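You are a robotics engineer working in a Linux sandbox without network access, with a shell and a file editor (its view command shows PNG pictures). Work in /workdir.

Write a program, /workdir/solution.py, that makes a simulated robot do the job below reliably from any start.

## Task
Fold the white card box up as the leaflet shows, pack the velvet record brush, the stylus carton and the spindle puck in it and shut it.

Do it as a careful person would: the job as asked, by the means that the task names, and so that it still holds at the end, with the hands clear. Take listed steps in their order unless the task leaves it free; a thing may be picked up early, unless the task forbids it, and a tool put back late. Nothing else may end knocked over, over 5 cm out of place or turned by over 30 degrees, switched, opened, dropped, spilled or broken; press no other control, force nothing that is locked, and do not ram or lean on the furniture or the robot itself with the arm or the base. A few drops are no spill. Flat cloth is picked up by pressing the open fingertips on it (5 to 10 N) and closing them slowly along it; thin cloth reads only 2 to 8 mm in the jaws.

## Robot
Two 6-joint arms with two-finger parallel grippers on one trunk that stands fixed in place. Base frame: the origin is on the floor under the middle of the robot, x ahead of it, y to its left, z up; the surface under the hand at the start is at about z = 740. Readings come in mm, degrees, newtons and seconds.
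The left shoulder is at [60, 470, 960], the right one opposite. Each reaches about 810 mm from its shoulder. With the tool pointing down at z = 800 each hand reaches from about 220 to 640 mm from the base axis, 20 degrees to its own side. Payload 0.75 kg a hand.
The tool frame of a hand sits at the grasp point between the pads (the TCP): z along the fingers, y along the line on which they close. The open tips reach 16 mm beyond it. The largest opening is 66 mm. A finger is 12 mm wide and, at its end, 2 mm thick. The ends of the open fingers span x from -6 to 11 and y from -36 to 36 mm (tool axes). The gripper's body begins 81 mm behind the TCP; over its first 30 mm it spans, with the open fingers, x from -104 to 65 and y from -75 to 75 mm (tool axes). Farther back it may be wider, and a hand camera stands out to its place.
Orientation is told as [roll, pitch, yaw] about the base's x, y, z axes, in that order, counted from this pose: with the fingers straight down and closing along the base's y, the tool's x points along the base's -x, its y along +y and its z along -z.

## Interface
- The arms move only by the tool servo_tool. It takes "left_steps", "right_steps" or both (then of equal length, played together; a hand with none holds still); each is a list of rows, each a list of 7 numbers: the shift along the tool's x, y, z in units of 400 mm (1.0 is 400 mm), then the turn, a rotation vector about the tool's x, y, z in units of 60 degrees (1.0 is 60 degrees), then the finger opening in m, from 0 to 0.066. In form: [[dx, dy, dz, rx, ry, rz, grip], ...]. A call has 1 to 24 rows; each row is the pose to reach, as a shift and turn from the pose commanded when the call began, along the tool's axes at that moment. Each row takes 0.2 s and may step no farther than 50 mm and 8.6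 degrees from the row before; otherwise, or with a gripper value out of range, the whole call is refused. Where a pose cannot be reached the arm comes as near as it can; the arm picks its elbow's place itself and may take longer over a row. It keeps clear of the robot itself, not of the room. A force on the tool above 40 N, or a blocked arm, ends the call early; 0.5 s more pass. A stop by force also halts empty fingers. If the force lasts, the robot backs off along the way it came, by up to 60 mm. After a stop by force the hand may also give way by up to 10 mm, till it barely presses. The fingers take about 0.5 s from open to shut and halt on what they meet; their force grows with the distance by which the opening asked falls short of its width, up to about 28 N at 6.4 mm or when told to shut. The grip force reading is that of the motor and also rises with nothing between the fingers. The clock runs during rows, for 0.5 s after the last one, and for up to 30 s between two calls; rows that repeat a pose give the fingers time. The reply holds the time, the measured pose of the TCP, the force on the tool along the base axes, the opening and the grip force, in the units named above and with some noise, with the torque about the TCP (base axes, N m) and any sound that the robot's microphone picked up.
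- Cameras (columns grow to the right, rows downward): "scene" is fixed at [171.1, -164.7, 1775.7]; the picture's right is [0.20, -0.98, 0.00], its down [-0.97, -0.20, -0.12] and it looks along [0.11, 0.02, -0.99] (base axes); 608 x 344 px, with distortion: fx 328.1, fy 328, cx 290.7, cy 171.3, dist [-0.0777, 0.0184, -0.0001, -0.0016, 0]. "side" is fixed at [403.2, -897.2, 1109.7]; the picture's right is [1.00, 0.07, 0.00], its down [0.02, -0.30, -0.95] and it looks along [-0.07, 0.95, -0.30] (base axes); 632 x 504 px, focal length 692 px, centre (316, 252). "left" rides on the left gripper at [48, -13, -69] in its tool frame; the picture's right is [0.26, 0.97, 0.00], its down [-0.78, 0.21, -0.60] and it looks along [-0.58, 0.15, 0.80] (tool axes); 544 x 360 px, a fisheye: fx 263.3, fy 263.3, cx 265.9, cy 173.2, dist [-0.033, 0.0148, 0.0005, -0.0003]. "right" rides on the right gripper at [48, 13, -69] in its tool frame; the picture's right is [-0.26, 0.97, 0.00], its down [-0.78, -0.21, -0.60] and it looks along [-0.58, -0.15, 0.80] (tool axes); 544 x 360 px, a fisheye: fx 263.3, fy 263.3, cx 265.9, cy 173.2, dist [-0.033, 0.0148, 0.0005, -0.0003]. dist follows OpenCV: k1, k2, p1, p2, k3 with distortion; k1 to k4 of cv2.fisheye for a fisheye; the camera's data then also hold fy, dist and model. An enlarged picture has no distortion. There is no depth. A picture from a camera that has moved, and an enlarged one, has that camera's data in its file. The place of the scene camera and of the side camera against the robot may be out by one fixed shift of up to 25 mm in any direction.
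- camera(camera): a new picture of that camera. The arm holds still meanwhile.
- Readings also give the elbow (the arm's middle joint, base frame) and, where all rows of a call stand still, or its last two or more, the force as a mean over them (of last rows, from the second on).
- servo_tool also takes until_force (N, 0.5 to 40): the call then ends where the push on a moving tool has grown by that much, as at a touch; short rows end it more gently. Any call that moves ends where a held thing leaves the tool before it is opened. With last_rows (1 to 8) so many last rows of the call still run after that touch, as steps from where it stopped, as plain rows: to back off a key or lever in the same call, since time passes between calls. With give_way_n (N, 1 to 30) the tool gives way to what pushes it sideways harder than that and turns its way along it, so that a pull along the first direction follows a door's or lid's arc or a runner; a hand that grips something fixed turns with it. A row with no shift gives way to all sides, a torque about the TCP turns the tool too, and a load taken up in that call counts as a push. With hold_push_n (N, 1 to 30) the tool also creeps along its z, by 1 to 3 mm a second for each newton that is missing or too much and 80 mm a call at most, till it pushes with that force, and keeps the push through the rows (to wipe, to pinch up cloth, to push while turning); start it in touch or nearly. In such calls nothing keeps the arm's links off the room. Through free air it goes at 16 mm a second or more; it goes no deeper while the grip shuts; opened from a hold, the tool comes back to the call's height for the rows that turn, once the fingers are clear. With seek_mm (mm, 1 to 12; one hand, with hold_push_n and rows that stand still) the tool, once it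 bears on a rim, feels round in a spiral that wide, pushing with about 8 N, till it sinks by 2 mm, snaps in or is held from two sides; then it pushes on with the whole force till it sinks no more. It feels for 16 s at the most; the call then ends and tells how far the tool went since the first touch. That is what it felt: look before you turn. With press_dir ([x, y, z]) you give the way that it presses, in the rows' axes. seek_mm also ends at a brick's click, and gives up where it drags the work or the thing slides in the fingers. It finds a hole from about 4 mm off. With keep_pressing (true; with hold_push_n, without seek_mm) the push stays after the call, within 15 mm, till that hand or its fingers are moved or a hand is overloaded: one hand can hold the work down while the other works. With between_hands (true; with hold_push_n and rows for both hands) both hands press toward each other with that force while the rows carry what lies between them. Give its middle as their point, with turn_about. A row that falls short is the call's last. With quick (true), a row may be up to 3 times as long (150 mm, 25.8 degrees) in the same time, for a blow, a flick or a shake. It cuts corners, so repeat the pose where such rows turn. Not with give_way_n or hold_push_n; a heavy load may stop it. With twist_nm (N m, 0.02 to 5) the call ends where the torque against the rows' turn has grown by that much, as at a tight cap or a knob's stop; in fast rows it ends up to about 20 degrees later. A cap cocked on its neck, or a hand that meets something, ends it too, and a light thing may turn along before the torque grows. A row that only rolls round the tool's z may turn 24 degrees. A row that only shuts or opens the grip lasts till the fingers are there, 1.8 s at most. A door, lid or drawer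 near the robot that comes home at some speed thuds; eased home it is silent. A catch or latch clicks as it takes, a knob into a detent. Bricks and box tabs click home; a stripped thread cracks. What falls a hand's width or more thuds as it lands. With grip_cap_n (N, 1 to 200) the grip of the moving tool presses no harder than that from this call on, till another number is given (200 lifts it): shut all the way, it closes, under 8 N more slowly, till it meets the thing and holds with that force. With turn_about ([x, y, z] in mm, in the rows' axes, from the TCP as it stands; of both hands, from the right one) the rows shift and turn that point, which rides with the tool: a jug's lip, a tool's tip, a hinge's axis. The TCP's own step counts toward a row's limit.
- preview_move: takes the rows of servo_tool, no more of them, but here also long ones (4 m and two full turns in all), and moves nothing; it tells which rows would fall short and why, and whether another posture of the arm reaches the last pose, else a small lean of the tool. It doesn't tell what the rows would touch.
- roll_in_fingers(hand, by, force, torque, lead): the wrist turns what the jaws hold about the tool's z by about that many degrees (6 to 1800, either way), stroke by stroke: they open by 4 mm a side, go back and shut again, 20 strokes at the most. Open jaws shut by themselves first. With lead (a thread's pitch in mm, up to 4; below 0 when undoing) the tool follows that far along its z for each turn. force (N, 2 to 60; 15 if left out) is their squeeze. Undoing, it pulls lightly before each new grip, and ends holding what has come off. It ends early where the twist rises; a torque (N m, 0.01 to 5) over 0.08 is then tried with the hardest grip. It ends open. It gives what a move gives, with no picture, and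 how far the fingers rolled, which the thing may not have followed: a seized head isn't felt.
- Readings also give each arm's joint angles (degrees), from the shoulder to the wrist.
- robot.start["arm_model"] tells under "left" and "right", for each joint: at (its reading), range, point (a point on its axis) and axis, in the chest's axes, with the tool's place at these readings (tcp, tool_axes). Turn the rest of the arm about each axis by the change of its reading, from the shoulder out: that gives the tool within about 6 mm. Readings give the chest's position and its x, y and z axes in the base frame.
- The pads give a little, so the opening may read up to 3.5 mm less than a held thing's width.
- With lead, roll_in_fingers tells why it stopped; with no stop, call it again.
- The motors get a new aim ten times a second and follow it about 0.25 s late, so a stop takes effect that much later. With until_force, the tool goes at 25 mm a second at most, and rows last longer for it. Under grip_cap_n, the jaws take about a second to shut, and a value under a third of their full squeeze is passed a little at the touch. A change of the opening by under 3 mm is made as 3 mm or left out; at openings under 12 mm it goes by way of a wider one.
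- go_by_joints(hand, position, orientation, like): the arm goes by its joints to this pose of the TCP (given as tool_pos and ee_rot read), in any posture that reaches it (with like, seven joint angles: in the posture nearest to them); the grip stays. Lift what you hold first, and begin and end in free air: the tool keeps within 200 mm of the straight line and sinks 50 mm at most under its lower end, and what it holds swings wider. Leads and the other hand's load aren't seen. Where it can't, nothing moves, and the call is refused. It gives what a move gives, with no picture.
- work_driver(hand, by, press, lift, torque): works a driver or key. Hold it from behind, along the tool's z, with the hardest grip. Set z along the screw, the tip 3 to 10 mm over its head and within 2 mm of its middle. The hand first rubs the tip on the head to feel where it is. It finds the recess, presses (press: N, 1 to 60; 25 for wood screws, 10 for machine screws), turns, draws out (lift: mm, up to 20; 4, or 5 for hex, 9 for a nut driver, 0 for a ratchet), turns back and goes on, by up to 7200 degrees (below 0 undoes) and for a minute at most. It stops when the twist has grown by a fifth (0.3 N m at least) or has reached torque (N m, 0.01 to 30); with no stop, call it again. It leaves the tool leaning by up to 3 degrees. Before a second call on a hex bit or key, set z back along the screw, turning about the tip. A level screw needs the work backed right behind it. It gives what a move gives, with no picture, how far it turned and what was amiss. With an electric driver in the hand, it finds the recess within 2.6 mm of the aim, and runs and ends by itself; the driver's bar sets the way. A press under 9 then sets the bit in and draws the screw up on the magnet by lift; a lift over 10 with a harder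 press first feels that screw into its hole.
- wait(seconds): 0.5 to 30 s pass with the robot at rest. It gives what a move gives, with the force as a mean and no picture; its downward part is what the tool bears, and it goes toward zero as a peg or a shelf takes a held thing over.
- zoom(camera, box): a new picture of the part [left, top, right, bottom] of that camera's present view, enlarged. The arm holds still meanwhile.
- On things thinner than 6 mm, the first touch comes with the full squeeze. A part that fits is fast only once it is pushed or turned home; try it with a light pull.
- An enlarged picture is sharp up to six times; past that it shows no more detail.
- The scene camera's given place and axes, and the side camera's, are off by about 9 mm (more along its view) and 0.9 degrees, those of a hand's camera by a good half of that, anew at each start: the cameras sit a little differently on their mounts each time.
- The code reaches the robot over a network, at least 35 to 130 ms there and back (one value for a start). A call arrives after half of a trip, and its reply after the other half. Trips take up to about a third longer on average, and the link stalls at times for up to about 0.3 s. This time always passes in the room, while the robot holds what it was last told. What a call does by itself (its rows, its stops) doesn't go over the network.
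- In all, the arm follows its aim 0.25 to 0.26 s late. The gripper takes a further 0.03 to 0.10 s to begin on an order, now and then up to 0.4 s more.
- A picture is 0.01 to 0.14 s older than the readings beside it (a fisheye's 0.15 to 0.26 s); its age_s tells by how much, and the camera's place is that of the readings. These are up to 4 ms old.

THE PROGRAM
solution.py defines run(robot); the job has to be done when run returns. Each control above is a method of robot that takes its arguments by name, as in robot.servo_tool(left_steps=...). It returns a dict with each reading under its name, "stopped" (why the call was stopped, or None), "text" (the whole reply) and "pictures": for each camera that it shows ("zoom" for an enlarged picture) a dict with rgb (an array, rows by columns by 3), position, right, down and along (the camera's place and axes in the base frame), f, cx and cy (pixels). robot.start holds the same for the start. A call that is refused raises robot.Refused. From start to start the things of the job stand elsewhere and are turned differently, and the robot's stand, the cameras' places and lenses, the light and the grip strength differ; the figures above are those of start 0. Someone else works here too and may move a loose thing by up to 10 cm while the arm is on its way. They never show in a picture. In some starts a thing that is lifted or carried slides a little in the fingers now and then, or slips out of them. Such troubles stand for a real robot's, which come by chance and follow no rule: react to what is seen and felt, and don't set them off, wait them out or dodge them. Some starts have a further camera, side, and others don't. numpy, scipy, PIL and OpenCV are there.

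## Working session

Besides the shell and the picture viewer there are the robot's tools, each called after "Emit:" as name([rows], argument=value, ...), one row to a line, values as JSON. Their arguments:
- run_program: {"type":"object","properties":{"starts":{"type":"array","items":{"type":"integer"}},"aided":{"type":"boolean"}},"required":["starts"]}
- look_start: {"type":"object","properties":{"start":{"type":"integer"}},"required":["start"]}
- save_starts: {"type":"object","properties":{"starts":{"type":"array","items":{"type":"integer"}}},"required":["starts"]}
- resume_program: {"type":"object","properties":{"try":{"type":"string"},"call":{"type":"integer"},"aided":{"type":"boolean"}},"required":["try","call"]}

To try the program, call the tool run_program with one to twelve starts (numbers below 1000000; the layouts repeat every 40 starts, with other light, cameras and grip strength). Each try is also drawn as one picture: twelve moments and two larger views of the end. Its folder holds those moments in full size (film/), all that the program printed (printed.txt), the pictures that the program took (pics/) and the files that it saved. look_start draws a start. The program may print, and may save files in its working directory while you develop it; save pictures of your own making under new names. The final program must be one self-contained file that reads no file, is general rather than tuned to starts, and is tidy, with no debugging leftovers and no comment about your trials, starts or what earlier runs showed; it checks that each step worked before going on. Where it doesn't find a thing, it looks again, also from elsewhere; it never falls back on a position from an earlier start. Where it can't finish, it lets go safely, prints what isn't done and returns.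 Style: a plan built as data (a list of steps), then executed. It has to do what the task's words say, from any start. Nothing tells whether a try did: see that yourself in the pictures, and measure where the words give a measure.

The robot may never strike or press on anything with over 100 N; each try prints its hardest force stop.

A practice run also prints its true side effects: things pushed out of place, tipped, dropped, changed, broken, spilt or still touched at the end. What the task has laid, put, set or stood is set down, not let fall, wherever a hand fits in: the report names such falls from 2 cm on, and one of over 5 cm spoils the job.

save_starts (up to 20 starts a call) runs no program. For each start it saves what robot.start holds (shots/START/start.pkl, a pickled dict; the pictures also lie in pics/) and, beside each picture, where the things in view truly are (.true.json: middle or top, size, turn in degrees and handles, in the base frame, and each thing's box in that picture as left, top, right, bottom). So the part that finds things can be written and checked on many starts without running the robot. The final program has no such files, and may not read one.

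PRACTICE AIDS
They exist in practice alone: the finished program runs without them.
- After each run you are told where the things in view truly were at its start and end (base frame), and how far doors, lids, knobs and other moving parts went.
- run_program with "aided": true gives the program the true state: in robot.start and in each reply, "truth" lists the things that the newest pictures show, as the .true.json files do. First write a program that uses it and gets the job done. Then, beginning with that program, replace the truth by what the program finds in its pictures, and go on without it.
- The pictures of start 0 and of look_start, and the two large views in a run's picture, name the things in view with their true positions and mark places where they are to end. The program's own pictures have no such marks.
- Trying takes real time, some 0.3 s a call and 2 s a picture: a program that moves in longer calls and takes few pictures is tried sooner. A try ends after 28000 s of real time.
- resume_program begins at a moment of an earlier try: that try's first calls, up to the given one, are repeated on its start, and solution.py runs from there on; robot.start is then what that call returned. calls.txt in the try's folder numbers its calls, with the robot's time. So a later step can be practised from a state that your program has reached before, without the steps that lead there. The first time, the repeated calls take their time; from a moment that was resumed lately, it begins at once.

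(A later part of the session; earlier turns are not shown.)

Emit:
run_program(starts=[150,350,550,552,549,566,569,559], aided=true)

```text
start 150: the program ran to its end; ended at 1877 s after 821 calls; force stops 0; side effects: none; picture: runs/115_start150/film.png
truly, at the start (base frame, mm): white card box middle [272.0, 195.0, 741.0], turned 27.0 degrees; velvet record brush middle [351.0, -126.0, 750.0], turned -92.0 degrees; white card box inside top [271.0, 196.0, 743.0], turned 27.0 degrees; stylus carton middle [261.0, -62.0, 749.0], turned 174.0 degrees; spindle puck middle [356.0, -41.0, 748.0], turned 85.0 degrees; white card box inner wall middle [349.0, 46.0, 741.0], turned to -0.0 degrees (shut 90.0, open 0.0); white card box left front ear middle [221.0, 47.0, 741.0], turned to -0.0 degrees (shut 90.0, open 0.0); white card box wall top middle [335.0, 72.0, 741.0], turned to -0.0 degrees (shut 90.0, open 0.0); white card box front wall middle [321.0, 99.0, 741.0], turned to -0.0 degrees (shut 90.0, open 0.0); white card box left side middle [171.0, 143.0, 741.0], turned to 0.0 degrees (shut 90.0, open 0.0); white card box right side middle [372.0, 247.0, 741.0], turned to -0.0 degrees (shut 90.0, open 0.0); white card box right front ear middle [421.0, 151.0, 741.0], turned to -0.0 degrees (shut 90.0, open 0.0); white card box back wall middle [222.0, 291.0, 741.0], turned to -0.0 degrees (shut 90.0, open 0.0); white card box right back ear middle [322.0, 342.0, 741.0], turned to 0.0 degrees (shut 90.0, open 0.0); box leaflet middle [624.0, 148.0, 873.0], turned -99.0 degrees; white card box lid middle [174.0, 382.0, 741.0], turned to -0.0 degrees (shut 90.0, open 0.0)
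truly, at the end (base frame, mm): white card box middle [409.0, -3.0, 741.0], turned 0.0 degrees; velvet record brush middle [404.0, 11.0, 753.0], turned 1.0 degrees; white card box inside top [409.0, -2.0, 743.0], turned 0.0 degrees; stylus carton middle [377.0, -42.0, 752.0], turned 90.0 degrees; spindle puck middle [440.0, -36.0, 751.0], turned -7.0 degrees; patching spool middle [296.0, -690.0, 767.0], turned -90.0 degrees; notions tin middle [426.0, -670.0, 757.0], turned -90.0 degrees; white card box wall top middle [409.0, -82.0, 795.0], turned to 87.0 degrees (shut 90.0, open 0.0); white card box left front ear middle [352.0, -82.0, 768.0], turned to 89.6 degrees (shut 90.0, open 0.0); white card box front wall middle [409.0, -85.0, 768.0], turned to 89.5 degrees (shut 90.0, open 0.0); white card box inner wall middle [409.0, -78.0, 769.0], turned to 92.3 degrees (shut 90.0, open 0.0); white card box back wall middle [409.0, 79.0, 768.0], turned to 87.6 degrees (shut 90.0, open 0.0); white card box lid flap middle [409.0, -74.0, 772.0], turned to 87.1 degrees (shut 90.0, open 0.0); box leaflet middle [624.0, 148.0, 873.0], turned -99.0 degrees; white card box right front ear middle [466.0, -82.0, 768.0], turned to 89.6 degrees (shut 90.0, open 0.0); white card box right back ear middle [466.0, 75.0, 768.0], turned to 89.5 degrees (shut 90.0, open 0.0)
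truly, parts that move: white card box inner wall turns from 90 (shut) to 0 (open) degrees: -0 at the start, -0 to 110.6 on the way, 92.3 at the end; white card box left front ear turns from 90 (shut) to 0 (open) degrees: -0 at the start, -69.2 to 158.3 on the way, 89.6 at the end; white card box wall top turns from 90 (shut) to 0 (open) degrees: -0 at the start, -0.1 to 97.8 on the way, 87 at the end; white card box front wall turns from 90 (shut) to 0 (open) degrees: -0 at the start, -0.1 to 90.5 on the way, 89.5 at the end; white card box left side turns from 90 (shut) to 0 (open) degrees: 0 at the start, 0 to 157.9 on the way, 90.3 at the end; white card box right side turns from 90 (shut) to 0 (open) degrees: -0 at the start, -0 to 156.1 on the way, 90.3 at the end; white card box right front ear turns from 90 (shut) to 0 (open) degrees: -0 at the start, -62.5 to 158.4 on the way, 89.6 at the end; white card box back wall turns from 90 (shut) to 0 (open) degrees: -0 at the start, -0.1 to 90.5 on the way, 87.6 at the end

start 350: the program ran to its end; ended at 1960 s after 852 calls; force stops 0; side effects: none; picture: runs/115_start350/film.png
truly, at the start (base frame, mm): white card box middle [272.0, 195.0, 741.0], turned 27.0 degrees; velvet record brush middle [351.0, -126.0, 750.0], turned -92.0 degrees; white card box inside top [271.0, 196.0, 743.0], turned 27.0 degrees; stylus carton middle [261.0, -62.0, 749.0], turned 174.0 degrees; spindle puck middle [356.0, -41.0, 748.0], turned 85.0 degrees; white card box inner wall middle [349.0, 46.0, 741.0], turned to -0.0 degrees (shut 90.0, open 0.0); white card box right side middle [372.0, 247.0, 741.0], turned to -0.0 degrees (shut 90.0, open 0.0); white card box wall top middle [335.0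, 72.0, 741.0], turned to -0.0 degrees (shut 90.0, open 0.0); white card box left front ear middle [221.0, 47.0, 741.0], turned to -0.0 degrees (shut 90.0, open 0.0); white card box right front ear middle [421.0, 151.0, 741.0], turned to -0.0 degrees (shut 90.0, open 0.0); white card box right back ear middle [322.0, 342.0, 741.0], turned to 0.0 degrees (shut 90.0, open 0.0); white card box front wall middle [321.0, 99.0, 741.0], turned to -0.0 degrees (shut 90.0, open 0.0); white card box back wall middle [222.0, 291.0, 741.0], turned to -0.0 degrees (shut 90.0, open 0.0); box leaflet middle [624.0, 148.0, 873.0], turned -99.0 degrees; white card box left side middle [171.0, 143.0, 741.0], turned to 0.0 degrees (shut 90.0, open 0.0); white card box right lid wing middle [264.0, 432.0, 741.0], turned to 0.0 degrees (shut 90.0, open 0.0)
truly, at the end (base frame, mm): white card box middle [408.0, -5.0, 741.0], turned 0.0 degrees; velvet record brush middle [395.0, 12.0, 753.0], turned 179.0 degrees; white card box inside top [408.0, -3.0, 743.0], turned 0.0 degrees; stylus carton middle [375.0, -40.0, 752.0], turned -90.0 degrees; spindle puck middle [435.0, -42.0, 751.0], turned -8.0 degrees; patching spool middle [296.0, -690.0, 767.0], turned -90.0 degrees; notions tin middle [426.0, -670.0, 757.0], turned -90.0 degrees; white card box wall top middle [407.0, -83.0, 794.0], turned to 90.9 degrees (shut 90.0, open 0.0); white card box left front ear middle [350.0, -83.0, 768.0], turned to 89.6 degrees (shut 90.0, open 0.0); white card box front wall middle [407.0, -87.0, 768.0], turned to 89.5 degrees (shut 90.0, open 0.0); white card box inner wall middle [407.0, -80.0, 768.0], turned to 88.3 degrees (shut 90.0, open 0.0); white card box lid flap middle [407.0, -75.0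, 772.0], turned to 87.3 degrees (shut 90.0, open 0.0); white card box back wall middle [408.0, 78.0, 768.0], turned to 87.6 degrees (shut 90.0, open 0.0); white card box right front ear middle [464.0, -84.0, 768.0], turned to 89.6 degrees (shut 90.0, open 0.0); box leaflet middle [626.0, 148.0, 873.0], turned -99.0 degrees; white card box right back ear middle [465.0, 73.0, 768.0], turned to 89.5 degrees (shut 90.0, open 0.0)
truly, parts that move: white card box inner wall turns from 90 (shut) to 0 (open) degrees: -0 at the start, -0 to 109.1 on the way, 88.3 at the end; white card box right side turns from 90 (shut) to 0 (open) degrees: -0 at the start, -0 to 158 on the way, 90 at the end; white card box wall top turns from 90 (shut) to 0 (open) degrees: -0 at the start, -0.1 to 97.6 on the way, 90.9 at the end; white card box left front ear turns from 90 (shut) to 0 (open) degrees: -0 at the start, -49.5 to 160.9 on the way, 89.6 at the end; white card box right front ear turns from 90 (shut) to 0 (open) degrees: -0 at the start, -70.5 to 160.2 on the way, 89.6 at the end; white card box right back ear turns from 90 (shut) to 0 (open) degrees: 0 at the start, -70.5 to 168.2 on the way, 89.5 at the end; white card box front wall turns from 90 (shut) to 0 (open) degrees: -0 at the start, -0.1 to 90.5 on the way, 89.5 at the end; white card box back wall turns from 90 (shut) to 0 (open) degrees: -0 at the start, -1.3 to 90.6 on the way, 87.6 at the end

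start 550: the program ran to its end; ended at 2076 s after 903 calls; force stops 0; side effects: none; picture: runs/115_start550/film.png
truly, at the start (base frame, mm): white card box middle [272.0, 195.0, 741.0], turned 27.0 degrees; velvet record brush middle [351.0, -126.0, 750.0], turned -92.0 degrees; white card box inside top [271.0, 196.0, 743.0], turned 27.0 degrees; stylus carton middle [261.0, -62.0, 749.0], turned 174.0 degrees; spindle puck middle [356.0, -41.0, 748.0], turned 85.0 degrees; white card box inner wall middle [349.0, 46.0, 741.0], turned to -0.0 degrees (shut 90.0, open 0.0); white card box right side middle [372.0, 247.0, 741.0], turned to -0.0 degrees (shut 90.0, open 0.0); white card box wall top middle [335.0, 72.0, 741.0], turned to -0.0 degrees (shut 90.0, open 0.0); white card box right front ear middle [421.0, 151.0, 741.0], turned to -0.0 degrees (shut 90.0, open 0.0); white card box right back ear middle [322.0, 342.0, 741.0], turned to 0.0 degrees (shut 90.0, open 0.0); white card box left front ear middle [221.0, 47.0, 741.0], turned to -0.0 degrees (shut 90.0, open 0.0); white card box front wall middle [321.0, 99.0, 741.0], turned to -0.0 degrees (shut 90.0, open 0.0); white card box back wall middle [222.0, 291.0, 741.0], turned to -0.0 degrees (shut 90.0, open 0.0); box leaflet middle [624.0, 148.0, 873.0], turned -99.0 degrees; white card box left side middle [171.0, 143.0, 741.0], turned to 0.0 degrees (shut 90.0, open 0.0); white card box right lid wing middle [264.0, 432.0, 741.0], turned to 0.0 degrees (shut 90.0, open 0.0)
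truly, at the end (base frame, mm): white card box middle [409.0, -2.0, 741.0], turned -3.0 degrees; velvet record brush middle [398.0, 13.0, 753.0], turned -3.0 degrees; white card box inside top [409.0, 0.0, 743.0], turned -3.0 degrees; stylus carton middle [377.0, -37.0, 752.0], turned -93.0 degrees; spindle puck middle [434.0, -41.0, 751.0], turned 170.0 degrees; patching spool middle [296.0, -690.0, 767.0], turned -90.0 degrees; notions tin middle [426.0, -670.0, 757.0], turned -90.0 degrees; white card box wall top middle [405.0, -80.0, 795.0], turned to 90.4 degrees (shut 90.0, open 0.0); white card box front wall middle [405.0, -84.0, 768.0], turned to 89.5 degrees (shut 90.0, open 0.0); white card box left front ear middle [348.0, -77.0, 768.0], turned to 89.6 degrees (shut 90.0, open 0.0); white card box inner wall middle [405.0, -76.0, 768.0], turned to 88.9 degrees (shut 90.0, open 0.0); white card box lid flap middle [405.0, -72.0, 772.0], turned to 87.2 degrees (shut 90.0, open 0.0); white card box back wall middle [414.0, 81.0, 768.0], turned to 87.6 degrees (shut 90.0, open 0.0); white card box right front ear middle [462.0, -83.0, 768.0], turned to 89.6 degrees (shut 90.0, open 0.0); box leaflet middle [626.0, 148.0, 873.0], turned -99.0 degrees
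truly, parts that move: white card box inner wall turns from 90 (shut) to 0 (open) degrees: -0 at the start, -0 to 109.9 on the way, 88.9 at the end; white card box right side turns from 90 (shut) to 0 (open) degrees: -0 at the start, -0 to 158.1 on the way, 90 at the end; white card box wall top turns from 90 (shut) to 0 (open) degrees: -0 at the start, -0.3 to 97 on the way, 90.4 at the end; white card box right front ear turns from 90 (shut) to 0 (open) degrees: -0 at the start, -70.8 to 157.7 on the way, 89.6 at the end; white card box right back ear turns from 90 (shut) to 0 (open) degrees: 0 at the start, -70.7 to 167.7 on the way, 89.5 at the end; white card box left front ear turns from 90 (shut) to 0 (open) degrees: -0 at the start, -53.7 to 159.4 on the way, 89.6 at the end; white card box front wall turns from 90 (shut) to 0 (open) degrees: -0 at the start, -0.1 to 90.5 on the way, 89.5 at the end; white card box back wall turns from 90 (shut) to 0 (open) degrees: -0 at the start, -0.1 to 90.6 on the way, 87.6 at the end

start 552: the program ran to its end; ended at 1842 s after 816 calls; force stops 0; side effects: none; picture: runs/115_start552/film.png
truly, at the start (base frame, mm): white card box middle [279.0, 93.0, 741.0], turned -34.0 degrees; velvet record brush middle [469.0, -354.0, 750.0], turned 12.0 degrees; white card box inside top [280.0, 95.0, 743.0], turned -34.0 degrees; stylus carton middle [418.0, -163.0, 749.0], turned -100.0 degrees; spindle puck middle [437.0, -95.0, 748.0], turned 105.0 degrees; white card box back wall middle [340.0, 183.0, 741.0], turned to -0.0 degrees (shut 90.0, open 0.0); white card box right side middle [373.0, 30.0, 741.0], turned to -0.0 degrees (shut 90.0, open 0.0); white card box right back ear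 middle [433.0, 118.0, 741.0], turned to 0.0 degrees (shut 90.0, open 0.0); white card box left side middle [186.0, 157.0, 741.0], turned to -0.0 degrees (shut 90.0, open 0.0); white card box left back ear middle [246.0, 246.0, 741.0], turned to 0.0 degrees (shut 90.0, open 0.0); white card box front wall middle [218.0, 4.0, 741.0], turned to -0.0 degrees (shut 90.0, open 0.0); white card box lid middle [398.0, 268.0, 741.0], turned to 0.0 degrees (shut 90.0, open 0.0); white card box right front ear middle [312.0, -59.0, 741.0], turned to -0.0 degrees (shut 90.0, open 0.0); white card box right lid wing middle [485.0, 213.0, 741.0], turned to 0.0 degrees (shut 90.0, open 0.0); white card box wall top middle [201.0, -21.0, 741.0], turned to -0.0 degrees (shut 90.0, open 0.0); white card box left lid wing middle [315.0, 328.0, 741.0], turned to 0.0 degrees (shut 90.0, open 0.0)
truly, at the end (base frame, mm): white card box middle [408.0, -1.0, 741.0], turned -4.0 degrees; velvet record brush middle [409.0, 14.0, 753.0], turned -4.0 degrees; white card box inside top [408.0, 1.0, 743.0], turned -4.0 degrees; stylus carton middle [380.0, -37.0, 752.0], turned -94.0 degrees; spindle puck middle [434.0, -42.0, 751.0], turned 8.0 degrees; white card box wall top middle [403.0, -79.0, 795.0], turned to 89.9 degrees (shut 90.0, open 0.0); white card box left back ear middle [356.0, 82.0, 768.0], turned to 89.5 degrees (shut 90.0, open 0.0); white card box front wall middle [403.0, -82.0, 768.0], turned to 89.5 degrees (shut 90.0, open 0.0); white card box back wall middle [414.0, 82.0, 768.0], turned to 87.5 degrees (shut 90.0, open 0.0); white card box lid flap middle [404.0, -71.0, 777.0], turned to 88.6 degrees (shut 90.0, open 0.0); white card box inner wall middle [403.0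, -75.0, 768.0], turned to 89.3 degrees (shut 90.0, open 0.0); white card box right front ear middle [460.0, -82.0, 768.0], turned to 89.6 degrees (shut 90.0, open 0.0)
truly, parts that move: white card box back wall turns from 90 (shut) to 0 (open) degrees: -0 at the start, -0.2 to 90.5 on the way, 87.5 at the end; white card box right side turns from 90 (shut) to 0 (open) degrees: -0 at the start, -0 to 158.6 on the way, 90.1 at the end; white card box right back ear turns from 90 (shut) to 0 (open) degrees: 0 at the start, -72.5 to 167.7 on the way, 89.5 at the end; white card box left side turns from 90 (shut) to 0 (open) degrees: -0 at the start, -0 to 158.5 on the way, 90.1 at the end; white card box left back ear turns from 90 (shut) to 0 (open) degrees: 0 at the start, -70.8 to 168.4 on the way, 89.5 at the end; white card box front wall turns from 90 (shut) to 0 (open) degrees: -0 at the start, -0.1 to 90.5 on the way, 89.5 at the end; white card box lid turns from 90 (shut) to 0 (open) degrees: 0 at the start, -0.2 to 90.9 on the way, 90.9 at the end; white card box right front ear turns from 90 (shut) to 0 (open) degrees: -0 at the start, -72.5 to 157.1 on the way, 89.6 at the end

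start 549: the program ran to its end; ended at 2037 s after 841 calls; force stops 0; side effects: none; picture: runs/115_start549/film.png
truly, at the start (base frame, mm): white card box middle [283.0, 120.0, 741.0], turned 31.0 degrees; velvet record brush middle [570.0, -174.0, 750.0], turned 24.0 degrees; white card box inside top [283.0, 122.0, 743.0], turned 31.0 degrees; stylus carton middle [525.0, 2.0, 749.0], turned -111.0 degrees; spindle puck middle [261.0, -122.0, 748.0], turned -180.0 degrees; white card box right side middle [380.0, 179.0, 741.0], turned to -0.0 degrees (shut 90.0, open 0.0); white card box front wall middle [339.0, 28.0, 741.0], turned to -0.0 degrees (shut 90.0, open 0.0); white card box right front ear middle [436.0, 86.0, 741.0], turned to -0.0 degrees (shut 90.0, open 0.0); white card box wall top middle [355.0, 2.0, 741.0], turned to -0.0 degrees (shut 90.0, open 0.0); white card box inner wall middle [370.0, -23.0, 741.0], turned to -0.0 degrees (shut 90.0, open 0.0); white card box left front ear middle [242.0, -30.0, 741.0], turned to -0.0 degrees (shut 90.0, open 0.0); white card box back wall middle [228.0, 213.0, 741.0], turned to -0.0 degrees (shut 90.0, open 0.0); white card box right back ear middle [325.0, 271.0, 741.0], turned to 0.0 degrees (shut 90.0, open 0.0); white card box left side middle [186.0, 62.0, 741.0], turned to 0.0 degrees (shut 90.0, open 0.0); white card box lid middle [175.0, 301.0, 741.0], turned to -0.0 degrees (shut 90.0, open 0.0); white card box right lid wing middle [261.0, 357.0, 741.0], turned to 0.0 degrees (shut 90.0, open 0.0)
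truly, at the end (base frame, mm): white card box middle [405.0, -3.0, 741.0], turned -1.0 degrees; velvet record brush middle [388.0, 10.0, 753.0], turned -1.0 degrees; white card box inside top [405.0, -1.0, 743.0], turned -1.0 degrees; stylus carton middle [374.0, -42.0, 752.0], turned -90.0 degrees; spindle puck middle [435.0, -40.0, 751.0], turned 87.0 degrees; box leaflet middle [631.0, 271.0, 873.0], turned -93.0 degrees; patching spool middle [296.0, -740.0, 767.0], turned -90.0 degrees; notions tin middle [426.0, -720.0, 757.0], turned -90.0 degrees; white card box wall top middle [404.0, -82.0, 795.0], turned to 90.2 degrees (shut 90.0, open 0.0); white card box left front ear middle [347.0, -81.0, 768.0], turned to 89.6 degrees (shut 90.0, open 0.0); white card box front wall middle [404.0, -85.0, 768.0], turned to 89.5 degrees (shut 90.0, open 0.0); white card box back wall middle [407.0, 80.0, 768.0], turned to 87.6 degrees (shut 90.0, open 0.0); white card box inner wall middle [404.0, -78.0, 768.0], turned to 89.1 degrees (shut 90.0, open 0.0); white card box lid flap middle [404.0, -73.0, 772.0], turned to 87.2 degrees (shut 90.0, open 0.0); white card box right front ear middle [461.0, -82.0, 768.0], turned to 89.6 degrees (shut 90.0, open 0.0); white card box right back ear middle [464.0, 74.0, 768.0], turned to 89.5 degrees (shut 90.0, open 0.0)
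truly, parts that move: white card box right side turns from 90 (shut) to 0 (open) degrees: -0 at the start, -0 to 155.4 on the way, 90 at the end; white card box front wall turns from 90 (shut) to 0 (open) degrees: -0 at the start, -0.1 to 90.5 on the way, 89.5 at the end; white card box right front ear turns from 90 (shut) to 0 (open) degrees: -0 at the start, -60.7 to 159.6 on the way, 89.6 at the end; white card box wall top turns from 90 (shut) to 0 (open) degrees: -0 at the start, -0.1 to 97.3 on the way, 90.2 at the end; white card box inner wall turns from 90 (shut) to 0 (open) degrees: -0 at the start, -0 to 109.6 on the way, 89.1 at the end; white card box left front ear turns from 90 (shut) to 0 (open) degrees: -0 at the start, -70.9 to 156.2 on the way, 89.6 at the end; white card box back wall turns from 90 (shut) to 0 (open) degrees: -0 at the start, -0.2 to 90.5 on the way, 87.6 at the end; white card box right back ear turns from 90 (shut) to 0 (open) degrees: 0 at the start, -60.7 to 167.7 on the way, 89.5 at the end

start 566: the program ran to its end; ended at 1651 s after 690 calls; force stops 0; side effects: none; picture: runs/115_start566/film.png
truly, at the start (base frame, mm): white card box middle [373.0, 138.0, 741.0], turned 21.0 degrees; velvet record brush middle [451.0, -194.0, 750.0], turned 78.0 degrees; white card box inside top [372.0, 140.0, 743.0], turned 21.0 degrees; stylus carton middle [275.0, -112.0, 749.0], turned 50.0 degrees; spindle puck middle [217.0, 30.0, 748.0], turned 154.0 degrees; white card box left front ear middle [307.0, -3.0, 741.0], turned to -0.0 degrees (shut 90.0, open 0.0); white card box inner wall middle [434.0, -18.0, 741.0], turned to -0.0 degrees (shut 90.0, open 0.0); white card box wall top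 middle [423.0, 9.0, 741.0], turned to -0.0 degrees (shut 90.0, open 0.0); white card box front wall middle [412.0, 37.0, 741.0], turned to -0.0 degrees (shut 90.0, open 0.0); white card box back wall middle [334.0, 239.0, 741.0], turned to -0.0 degrees (shut 90.0, open 0.0); white card box left side middle [268.0, 97.0, 741.0], turned to -0.0 degrees (shut 90.0, open 0.0); white card box left back ear middle [229.0, 197.0, 741.0], turned to 0.0 degrees (shut 90.0, open 0.0); white card box right side middle [479.0, 179.0, 741.0], turned to -0.0 degrees (shut 90.0, open 0.0); white card box right back ear middle [440.0, 279.0, 741.0], turned to 0.0 degrees (shut 90.0, open 0.0); white card box right front ear middle [517.0, 79.0, 741.0], turned to -0.0 degrees (shut 90.0, open 0.0); white card box lid middle [297.0, 335.0, 741.0], turned to 0.0 degrees (shut 90.0, open 0.0)
truly, at the end (base frame, mm): white card box middle [418.0, -20.0, 741.0], turned -2.0 degrees; velvet record brush middle [407.0, -3.0, 753.0], turned -2.0 degrees; white card box inside top [418.0, -18.0, 743.0], turned -2.0 degrees; stylus carton middle [386.0, -54.0, 752.0], turned -92.0 degrees; spindle puck middle [446.0, -61.0, 751.0], turned 63.0 degrees; patching spool middle [296.0, -690.0, 767.0], turned -90.0 degrees; notions tin middle [426.0, -670.0, 757.0], turned -90.0 degrees; box leaflet middle [660.0, 256.0, 873.0], turned -77.0 degrees; white card box wall top middle [416.0, -99.0, 795.0], turned to 90.4 degrees (shut 90.0, open 0.0); white card box left front ear middle [359.0, -97.0, 768.0], turned to 89.6 degrees (shut 90.0, open 0.0); white card box front wall middle [416.0, -102.0, 768.0], turned to 89.5 degrees (shut 90.0, open 0.0); white card box inner wall middle [416.0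, -95.0, 768.0], turned to 88.9 degrees (shut 90.0, open 0.0); white card box lid flap middle [416.0, -90.0, 774.0], turned to 87.9 degrees (shut 90.0, open 0.0); white card box left back ear middle [363.0, 60.0, 768.0], turned to 89.5 degrees (shut 90.0, open 0.0); white card box right front ear middle [473.0, -100.0, 768.0], turned to 89.6 degrees (shut 90.0, open 0.0); white card box back wall middle [421.0, 63.0, 768.0], turned to 87.6 degrees (shut 90.0, open 0.0)
truly, parts that move: white card box left front ear turns from 90 (shut) to 0 (open) degrees: -0 at the start, -57.5 to 156.9 on the way, 89.6 at the end; white card box inner wall turns from 90 (shut) to 0 (open) degrees: -0 at the start, -0 to 109.3 on the way, 88.9 at the end; white card box wall top turns from 90 (shut) to 0 (open) degrees: -0 at the start, -0.1 to 98 on the way, 90.4 at the end; white card box front wall turns from 90 (shut) to 0 (open) degrees: -0 at the start, -0.1 to 90.5 on the way, 89.5 at the end; white card box back wall turns from 90 (shut) to 0 (open) degrees: -0 at the start, -0.4 to 90.5 on the way, 87.6 at the end; white card box left side turns from 90 (shut) to 0 (open) degrees: -0 at the start, -0 to 154.4 on the way, 90 at the end; white card box left back ear turns from 90 (shut) to 0 (open) degrees: 0 at the start, -57.5 to 167.6 on the way, 89.5 at the end; white card box right side turns from 90 (shut) to 0 (open) degrees: -0 at the start, -0 to 151.5 on the way, 90.4 at the end

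start 569: the program ran to its end; ended at 1699 s after 713 calls; force stops 0; side effects: none; picture: runs/115_start569/film.png
truly, at the start (base frame, mm): white card box middle [270.0, 11.0, 741.0], turned -1.0 degrees; velvet record brush middle [241.0, -269.0, 750.0], turned 113.0 degrees; white card box inside top [270.0, 13.0, 743.0], turned -1.0 degrees; stylus carton middle [418.0, -183.0, 749.0], turned -77.0 degrees; spindle puck middle [356.0, -360.0, 748.0], turned -156.0 degrees; white card box right side middle [383.0, 10.0, 741.0], turned to -0.0 degrees (shut 90.0, open 0.0); white card box right back ear middle [384.0, 117.0, 741.0], turned to 0.0 degrees (shut 90.0, open 0.0); white card box back wall middle [271.0, 119.0, 741.0], turned to -0.0 degrees (shut 90.0, open 0.0); white card box right front ear middle [381.0, -98.0, 741.0], turned to -0.0 degrees (shut 90.0, open 0.0); white card box front wall middle [268.0, -97.0, 741.0], turned to -0.0 degrees (shut 90.0, open 0.0); white card box wall top middle [268.0, -127.0, 741.0], turned to -0.0 degrees (shut 90.0, open 0.0); white card box right lid wing middle [375.0, 224.0, 741.0], turned to 0.0 degrees (shut 90.0, open 0.0); white card box left side middle [156.0, 13.0, 741.0], turned to -0.0 degrees (shut 90.0, open 0.0); white card box inner wall middle [267.0, -156.0, 741.0], turned to -0.0 degrees (shut 90.0, open 0.0); white card box lid middle [272.0, 222.0, 741.0], turned to 0.0 degrees (shut 90.0, open 0.0); white card box left back ear middle [158.0, 120.0, 741.0], turned to 0.0 degrees (shut 90.0, open 0.0)
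truly, at the end (base frame, mm): white card box middle [408.0, 2.0, 741.0], turned 0.0 degrees; velvet record brush middle [398.0, 20.0, 753.0], turned 180.0 degrees; white card box inside top [408.0, 4.0, 743.0], turned 0.0 degrees; stylus carton middle [373.0, -33.0, 752.0], turned -90.0 degrees; spindle puck middle [433.0, -38.0, 751.0], turned 114.0 degrees; white card box wall top middle [408.0, -77.0, 795.0], turned to 90.0 degrees (shut 90.0, open 0.0); white card box left back ear middle [352.0, 81.0, 767.0], turned to 89.5 degrees (shut 90.0, open 0.0); white card box back wall middle [409.0, 85.0, 768.0], turned to 87.6 degrees (shut 90.0, open 0.0); white card box front wall middle [408.0, -80.0, 768.0], turned to 89.5 degrees (shut 90.0, open 0.0); white card box inner wall middle [408.0, -73.0, 768.0], turned to 89.3 degrees (shut 90.0, open 0.0); white card box lid flap middle [408.0, -68.0, 775.0], turned to 88.2 degrees (shut 90.0, open 0.0); white card box right back ear middle [466.0, 80.0, 768.0], turned to 89.5 degrees (shut 90.0, open 0.0); white card box right front ear middle [465.0, -77.0, 768.0], turned to 89.6 degrees (shut 90.0, open 0.0)
truly, parts that move: white card box right side turns from 90 (shut) to 0 (open) degrees: -0 at the start, -0 to 157.7 on the way, 90.2 at the end; white card box right back ear turns from 90 (shut) to 0 (open) degrees: 0 at the start, -69.7 to 167.5 on the way, 89.5 at the end; white card box back wall turns from 90 (shut) to 0 (open) degrees: -0 at the start, -0.1 to 90.5 on the way, 87.6 at the end; white card box right front ear turns from 90 (shut) to 0 (open) degrees: -0 at the start, -69.7 to 160.9 on the way, 89.6 at the end; white card box front wall turns from 90 (shut) to 0 (open) degrees: -0 at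 the start, -0.1 to 90.5 on the way, 89.5 at the end; white card box wall top turns from 90 (shut) to 0 (open) degrees: -0 at the start, -0.1 to 97.9 on the way, 90 at the end; white card box right lid wing turns from 90 (shut) to 0 (open) degrees: 0 at the start, 0 to 158.7 on the way, 94.2 at the end; white card box left side turns from 90 (shut) to 0 (open) degrees: -0 at the start, -0 to 161.7 on the way, 91.2 at the end

start 559: the program ran to its end; ended at 1666 s after 712 calls; force stops 0; side effects: none; picture: runs/115_start559/film.png
truly, at the start (base frame, mm): white card box middle [406.0, 267.0, 741.0], turned -21.0 degrees; velvet record brush middle [525.0, -131.0, 750.0], turned 180.0 degrees; white card box inside top [407.0, 268.0, 743.0], turned -21.0 degrees; stylus carton middle [455.0, 16.0, 749.0], turned -39.0 degrees; spindle puck middle [331.0, -8.0, 748.0], turned -3.0 degrees; white card box left side middle [301.0, 307.0, 741.0], turned to -0.0 degrees (shut 90.0, open 0.0); white card box left front ear middle [262.0, 207.0, 741.0], turned to -0.0 degrees (shut 90.0, open 0.0); white card box front wall middle [367.0, 166.0, 741.0], turned to -0.0 degrees (shut 90.0, open 0.0); white card box inner wall middle [346.0, 110.0, 741.0], turned to -0.0 degrees (shut 90.0, open 0.0); white card box wall top middle [356.0, 138.0, 741.0], turned to -0.0 degrees (shut 90.0, open 0.0); white card box left back ear middle [340.0, 408.0, 741.0], turned to 0.0 degrees (shut 90.0, open 0.0); white card box back wall middle [445.0, 368.0, 741.0], turned to -0.0 degrees (shut 90.0, open 0.0); white card box right side middle [512.0, 226.0, 741.0], turned to -0.0 degrees (shut 90.0, open 0.0); white card box right front ear middle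 [473.0, 125.0, 741.0], turned to -0.0 degrees (shut 90.0, open 0.0); white card box right back ear middle [551.0, 326.0, 741.0], turned to 0.0 degrees (shut 90.0, open 0.0); white card box left lid wing middle [388.0, 504.0, 741.0], turned to 0.0 degrees (shut 90.0, open 0.0)
truly, at the end (base frame, mm): white card box middle [412.0, -19.0, 741.0], turned -1.0 degrees; velvet record brush middle [400.0, -1.0, 753.0], turned -1.0 degrees; white card box inside top [412.0, -18.0, 743.0], turned -1.0 degrees; stylus carton middle [379.0, -53.0, 752.0], turned 89.0 degrees; spindle puck middle [440.0, -50.0, 751.0], turned -101.0 degrees; patching spool middle [396.0, -740.0, 767.0], turned -90.0 degrees; white card box wall top middle [410.0, -98.0, 795.0], turned to 90.5 degrees (shut 90.0, open 0.0); white card box left front ear middle [353.0, -96.0, 768.0], turned to 89.6 degrees (shut 90.0, open 0.0); white card box front wall middle [410.0, -101.0, 768.0], turned to 89.5 degrees (shut 90.0, open 0.0); white card box inner wall middle [410.0, -94.0, 768.0], turned to 88.8 degrees (shut 90.0, open 0.0); white card box lid flap middle [410.0, -90.0, 772.0], turned to 87.3 degrees (shut 90.0, open 0.0); notions tin middle [526.0, -720.0, 757.0], turned -90.0 degrees; white card box left back ear middle [357.0, 60.0, 768.0], turned to 89.5 degrees (shut 90.0, open 0.0); white card box back wall middle [414.0, 63.0, 768.0], turned to 87.6 degrees (shut 90.0, open 0.0); white card box right front ear middle [467.0, -99.0, 768.0], turned to 89.6 degrees (shut 90.0, open 0.0)
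truly, parts that move: white card box left side turns from 90 (shut) to 0 (open) degrees: -0 at the start, -0 to 157.3 on the way, 90 at the end; white card box left front ear turns from 90 (shut) to 0 (open) degrees: -0 at the start, -68.6 to 158.7 on the way, 89.6 at the end; white card box front wall turns from 90 (shut) to 0 (open) degrees: -0 at the start, -0.1 to 90.5 on the way, 89.5 at the end; white card box inner wall turns from 90 (shut) to 0 (open) degrees: -0 at the start, -0 to 110.5 on the way, 88.8 at the end; white card box wall top turns from 90 (shut) to 0 (open) degrees: -0 at the start, -0.1 to 97.6 on the way, 90.5 at the end; white card box left back ear turns from 90 (shut) to 0 (open) degrees: 0 at the start, -68.5 to 168.3 on the way, 89.5 at the end; white card box back wall turns from 90 (shut) to 0 (open) degrees: -0 at the start, -0.8 to 90.5 on the way, 87.6 at the end; white card box right side turns from 90 (shut) to 0 (open) degrees: -0 at the start, -0 to 157.4 on the way, 90.3 at the end
```

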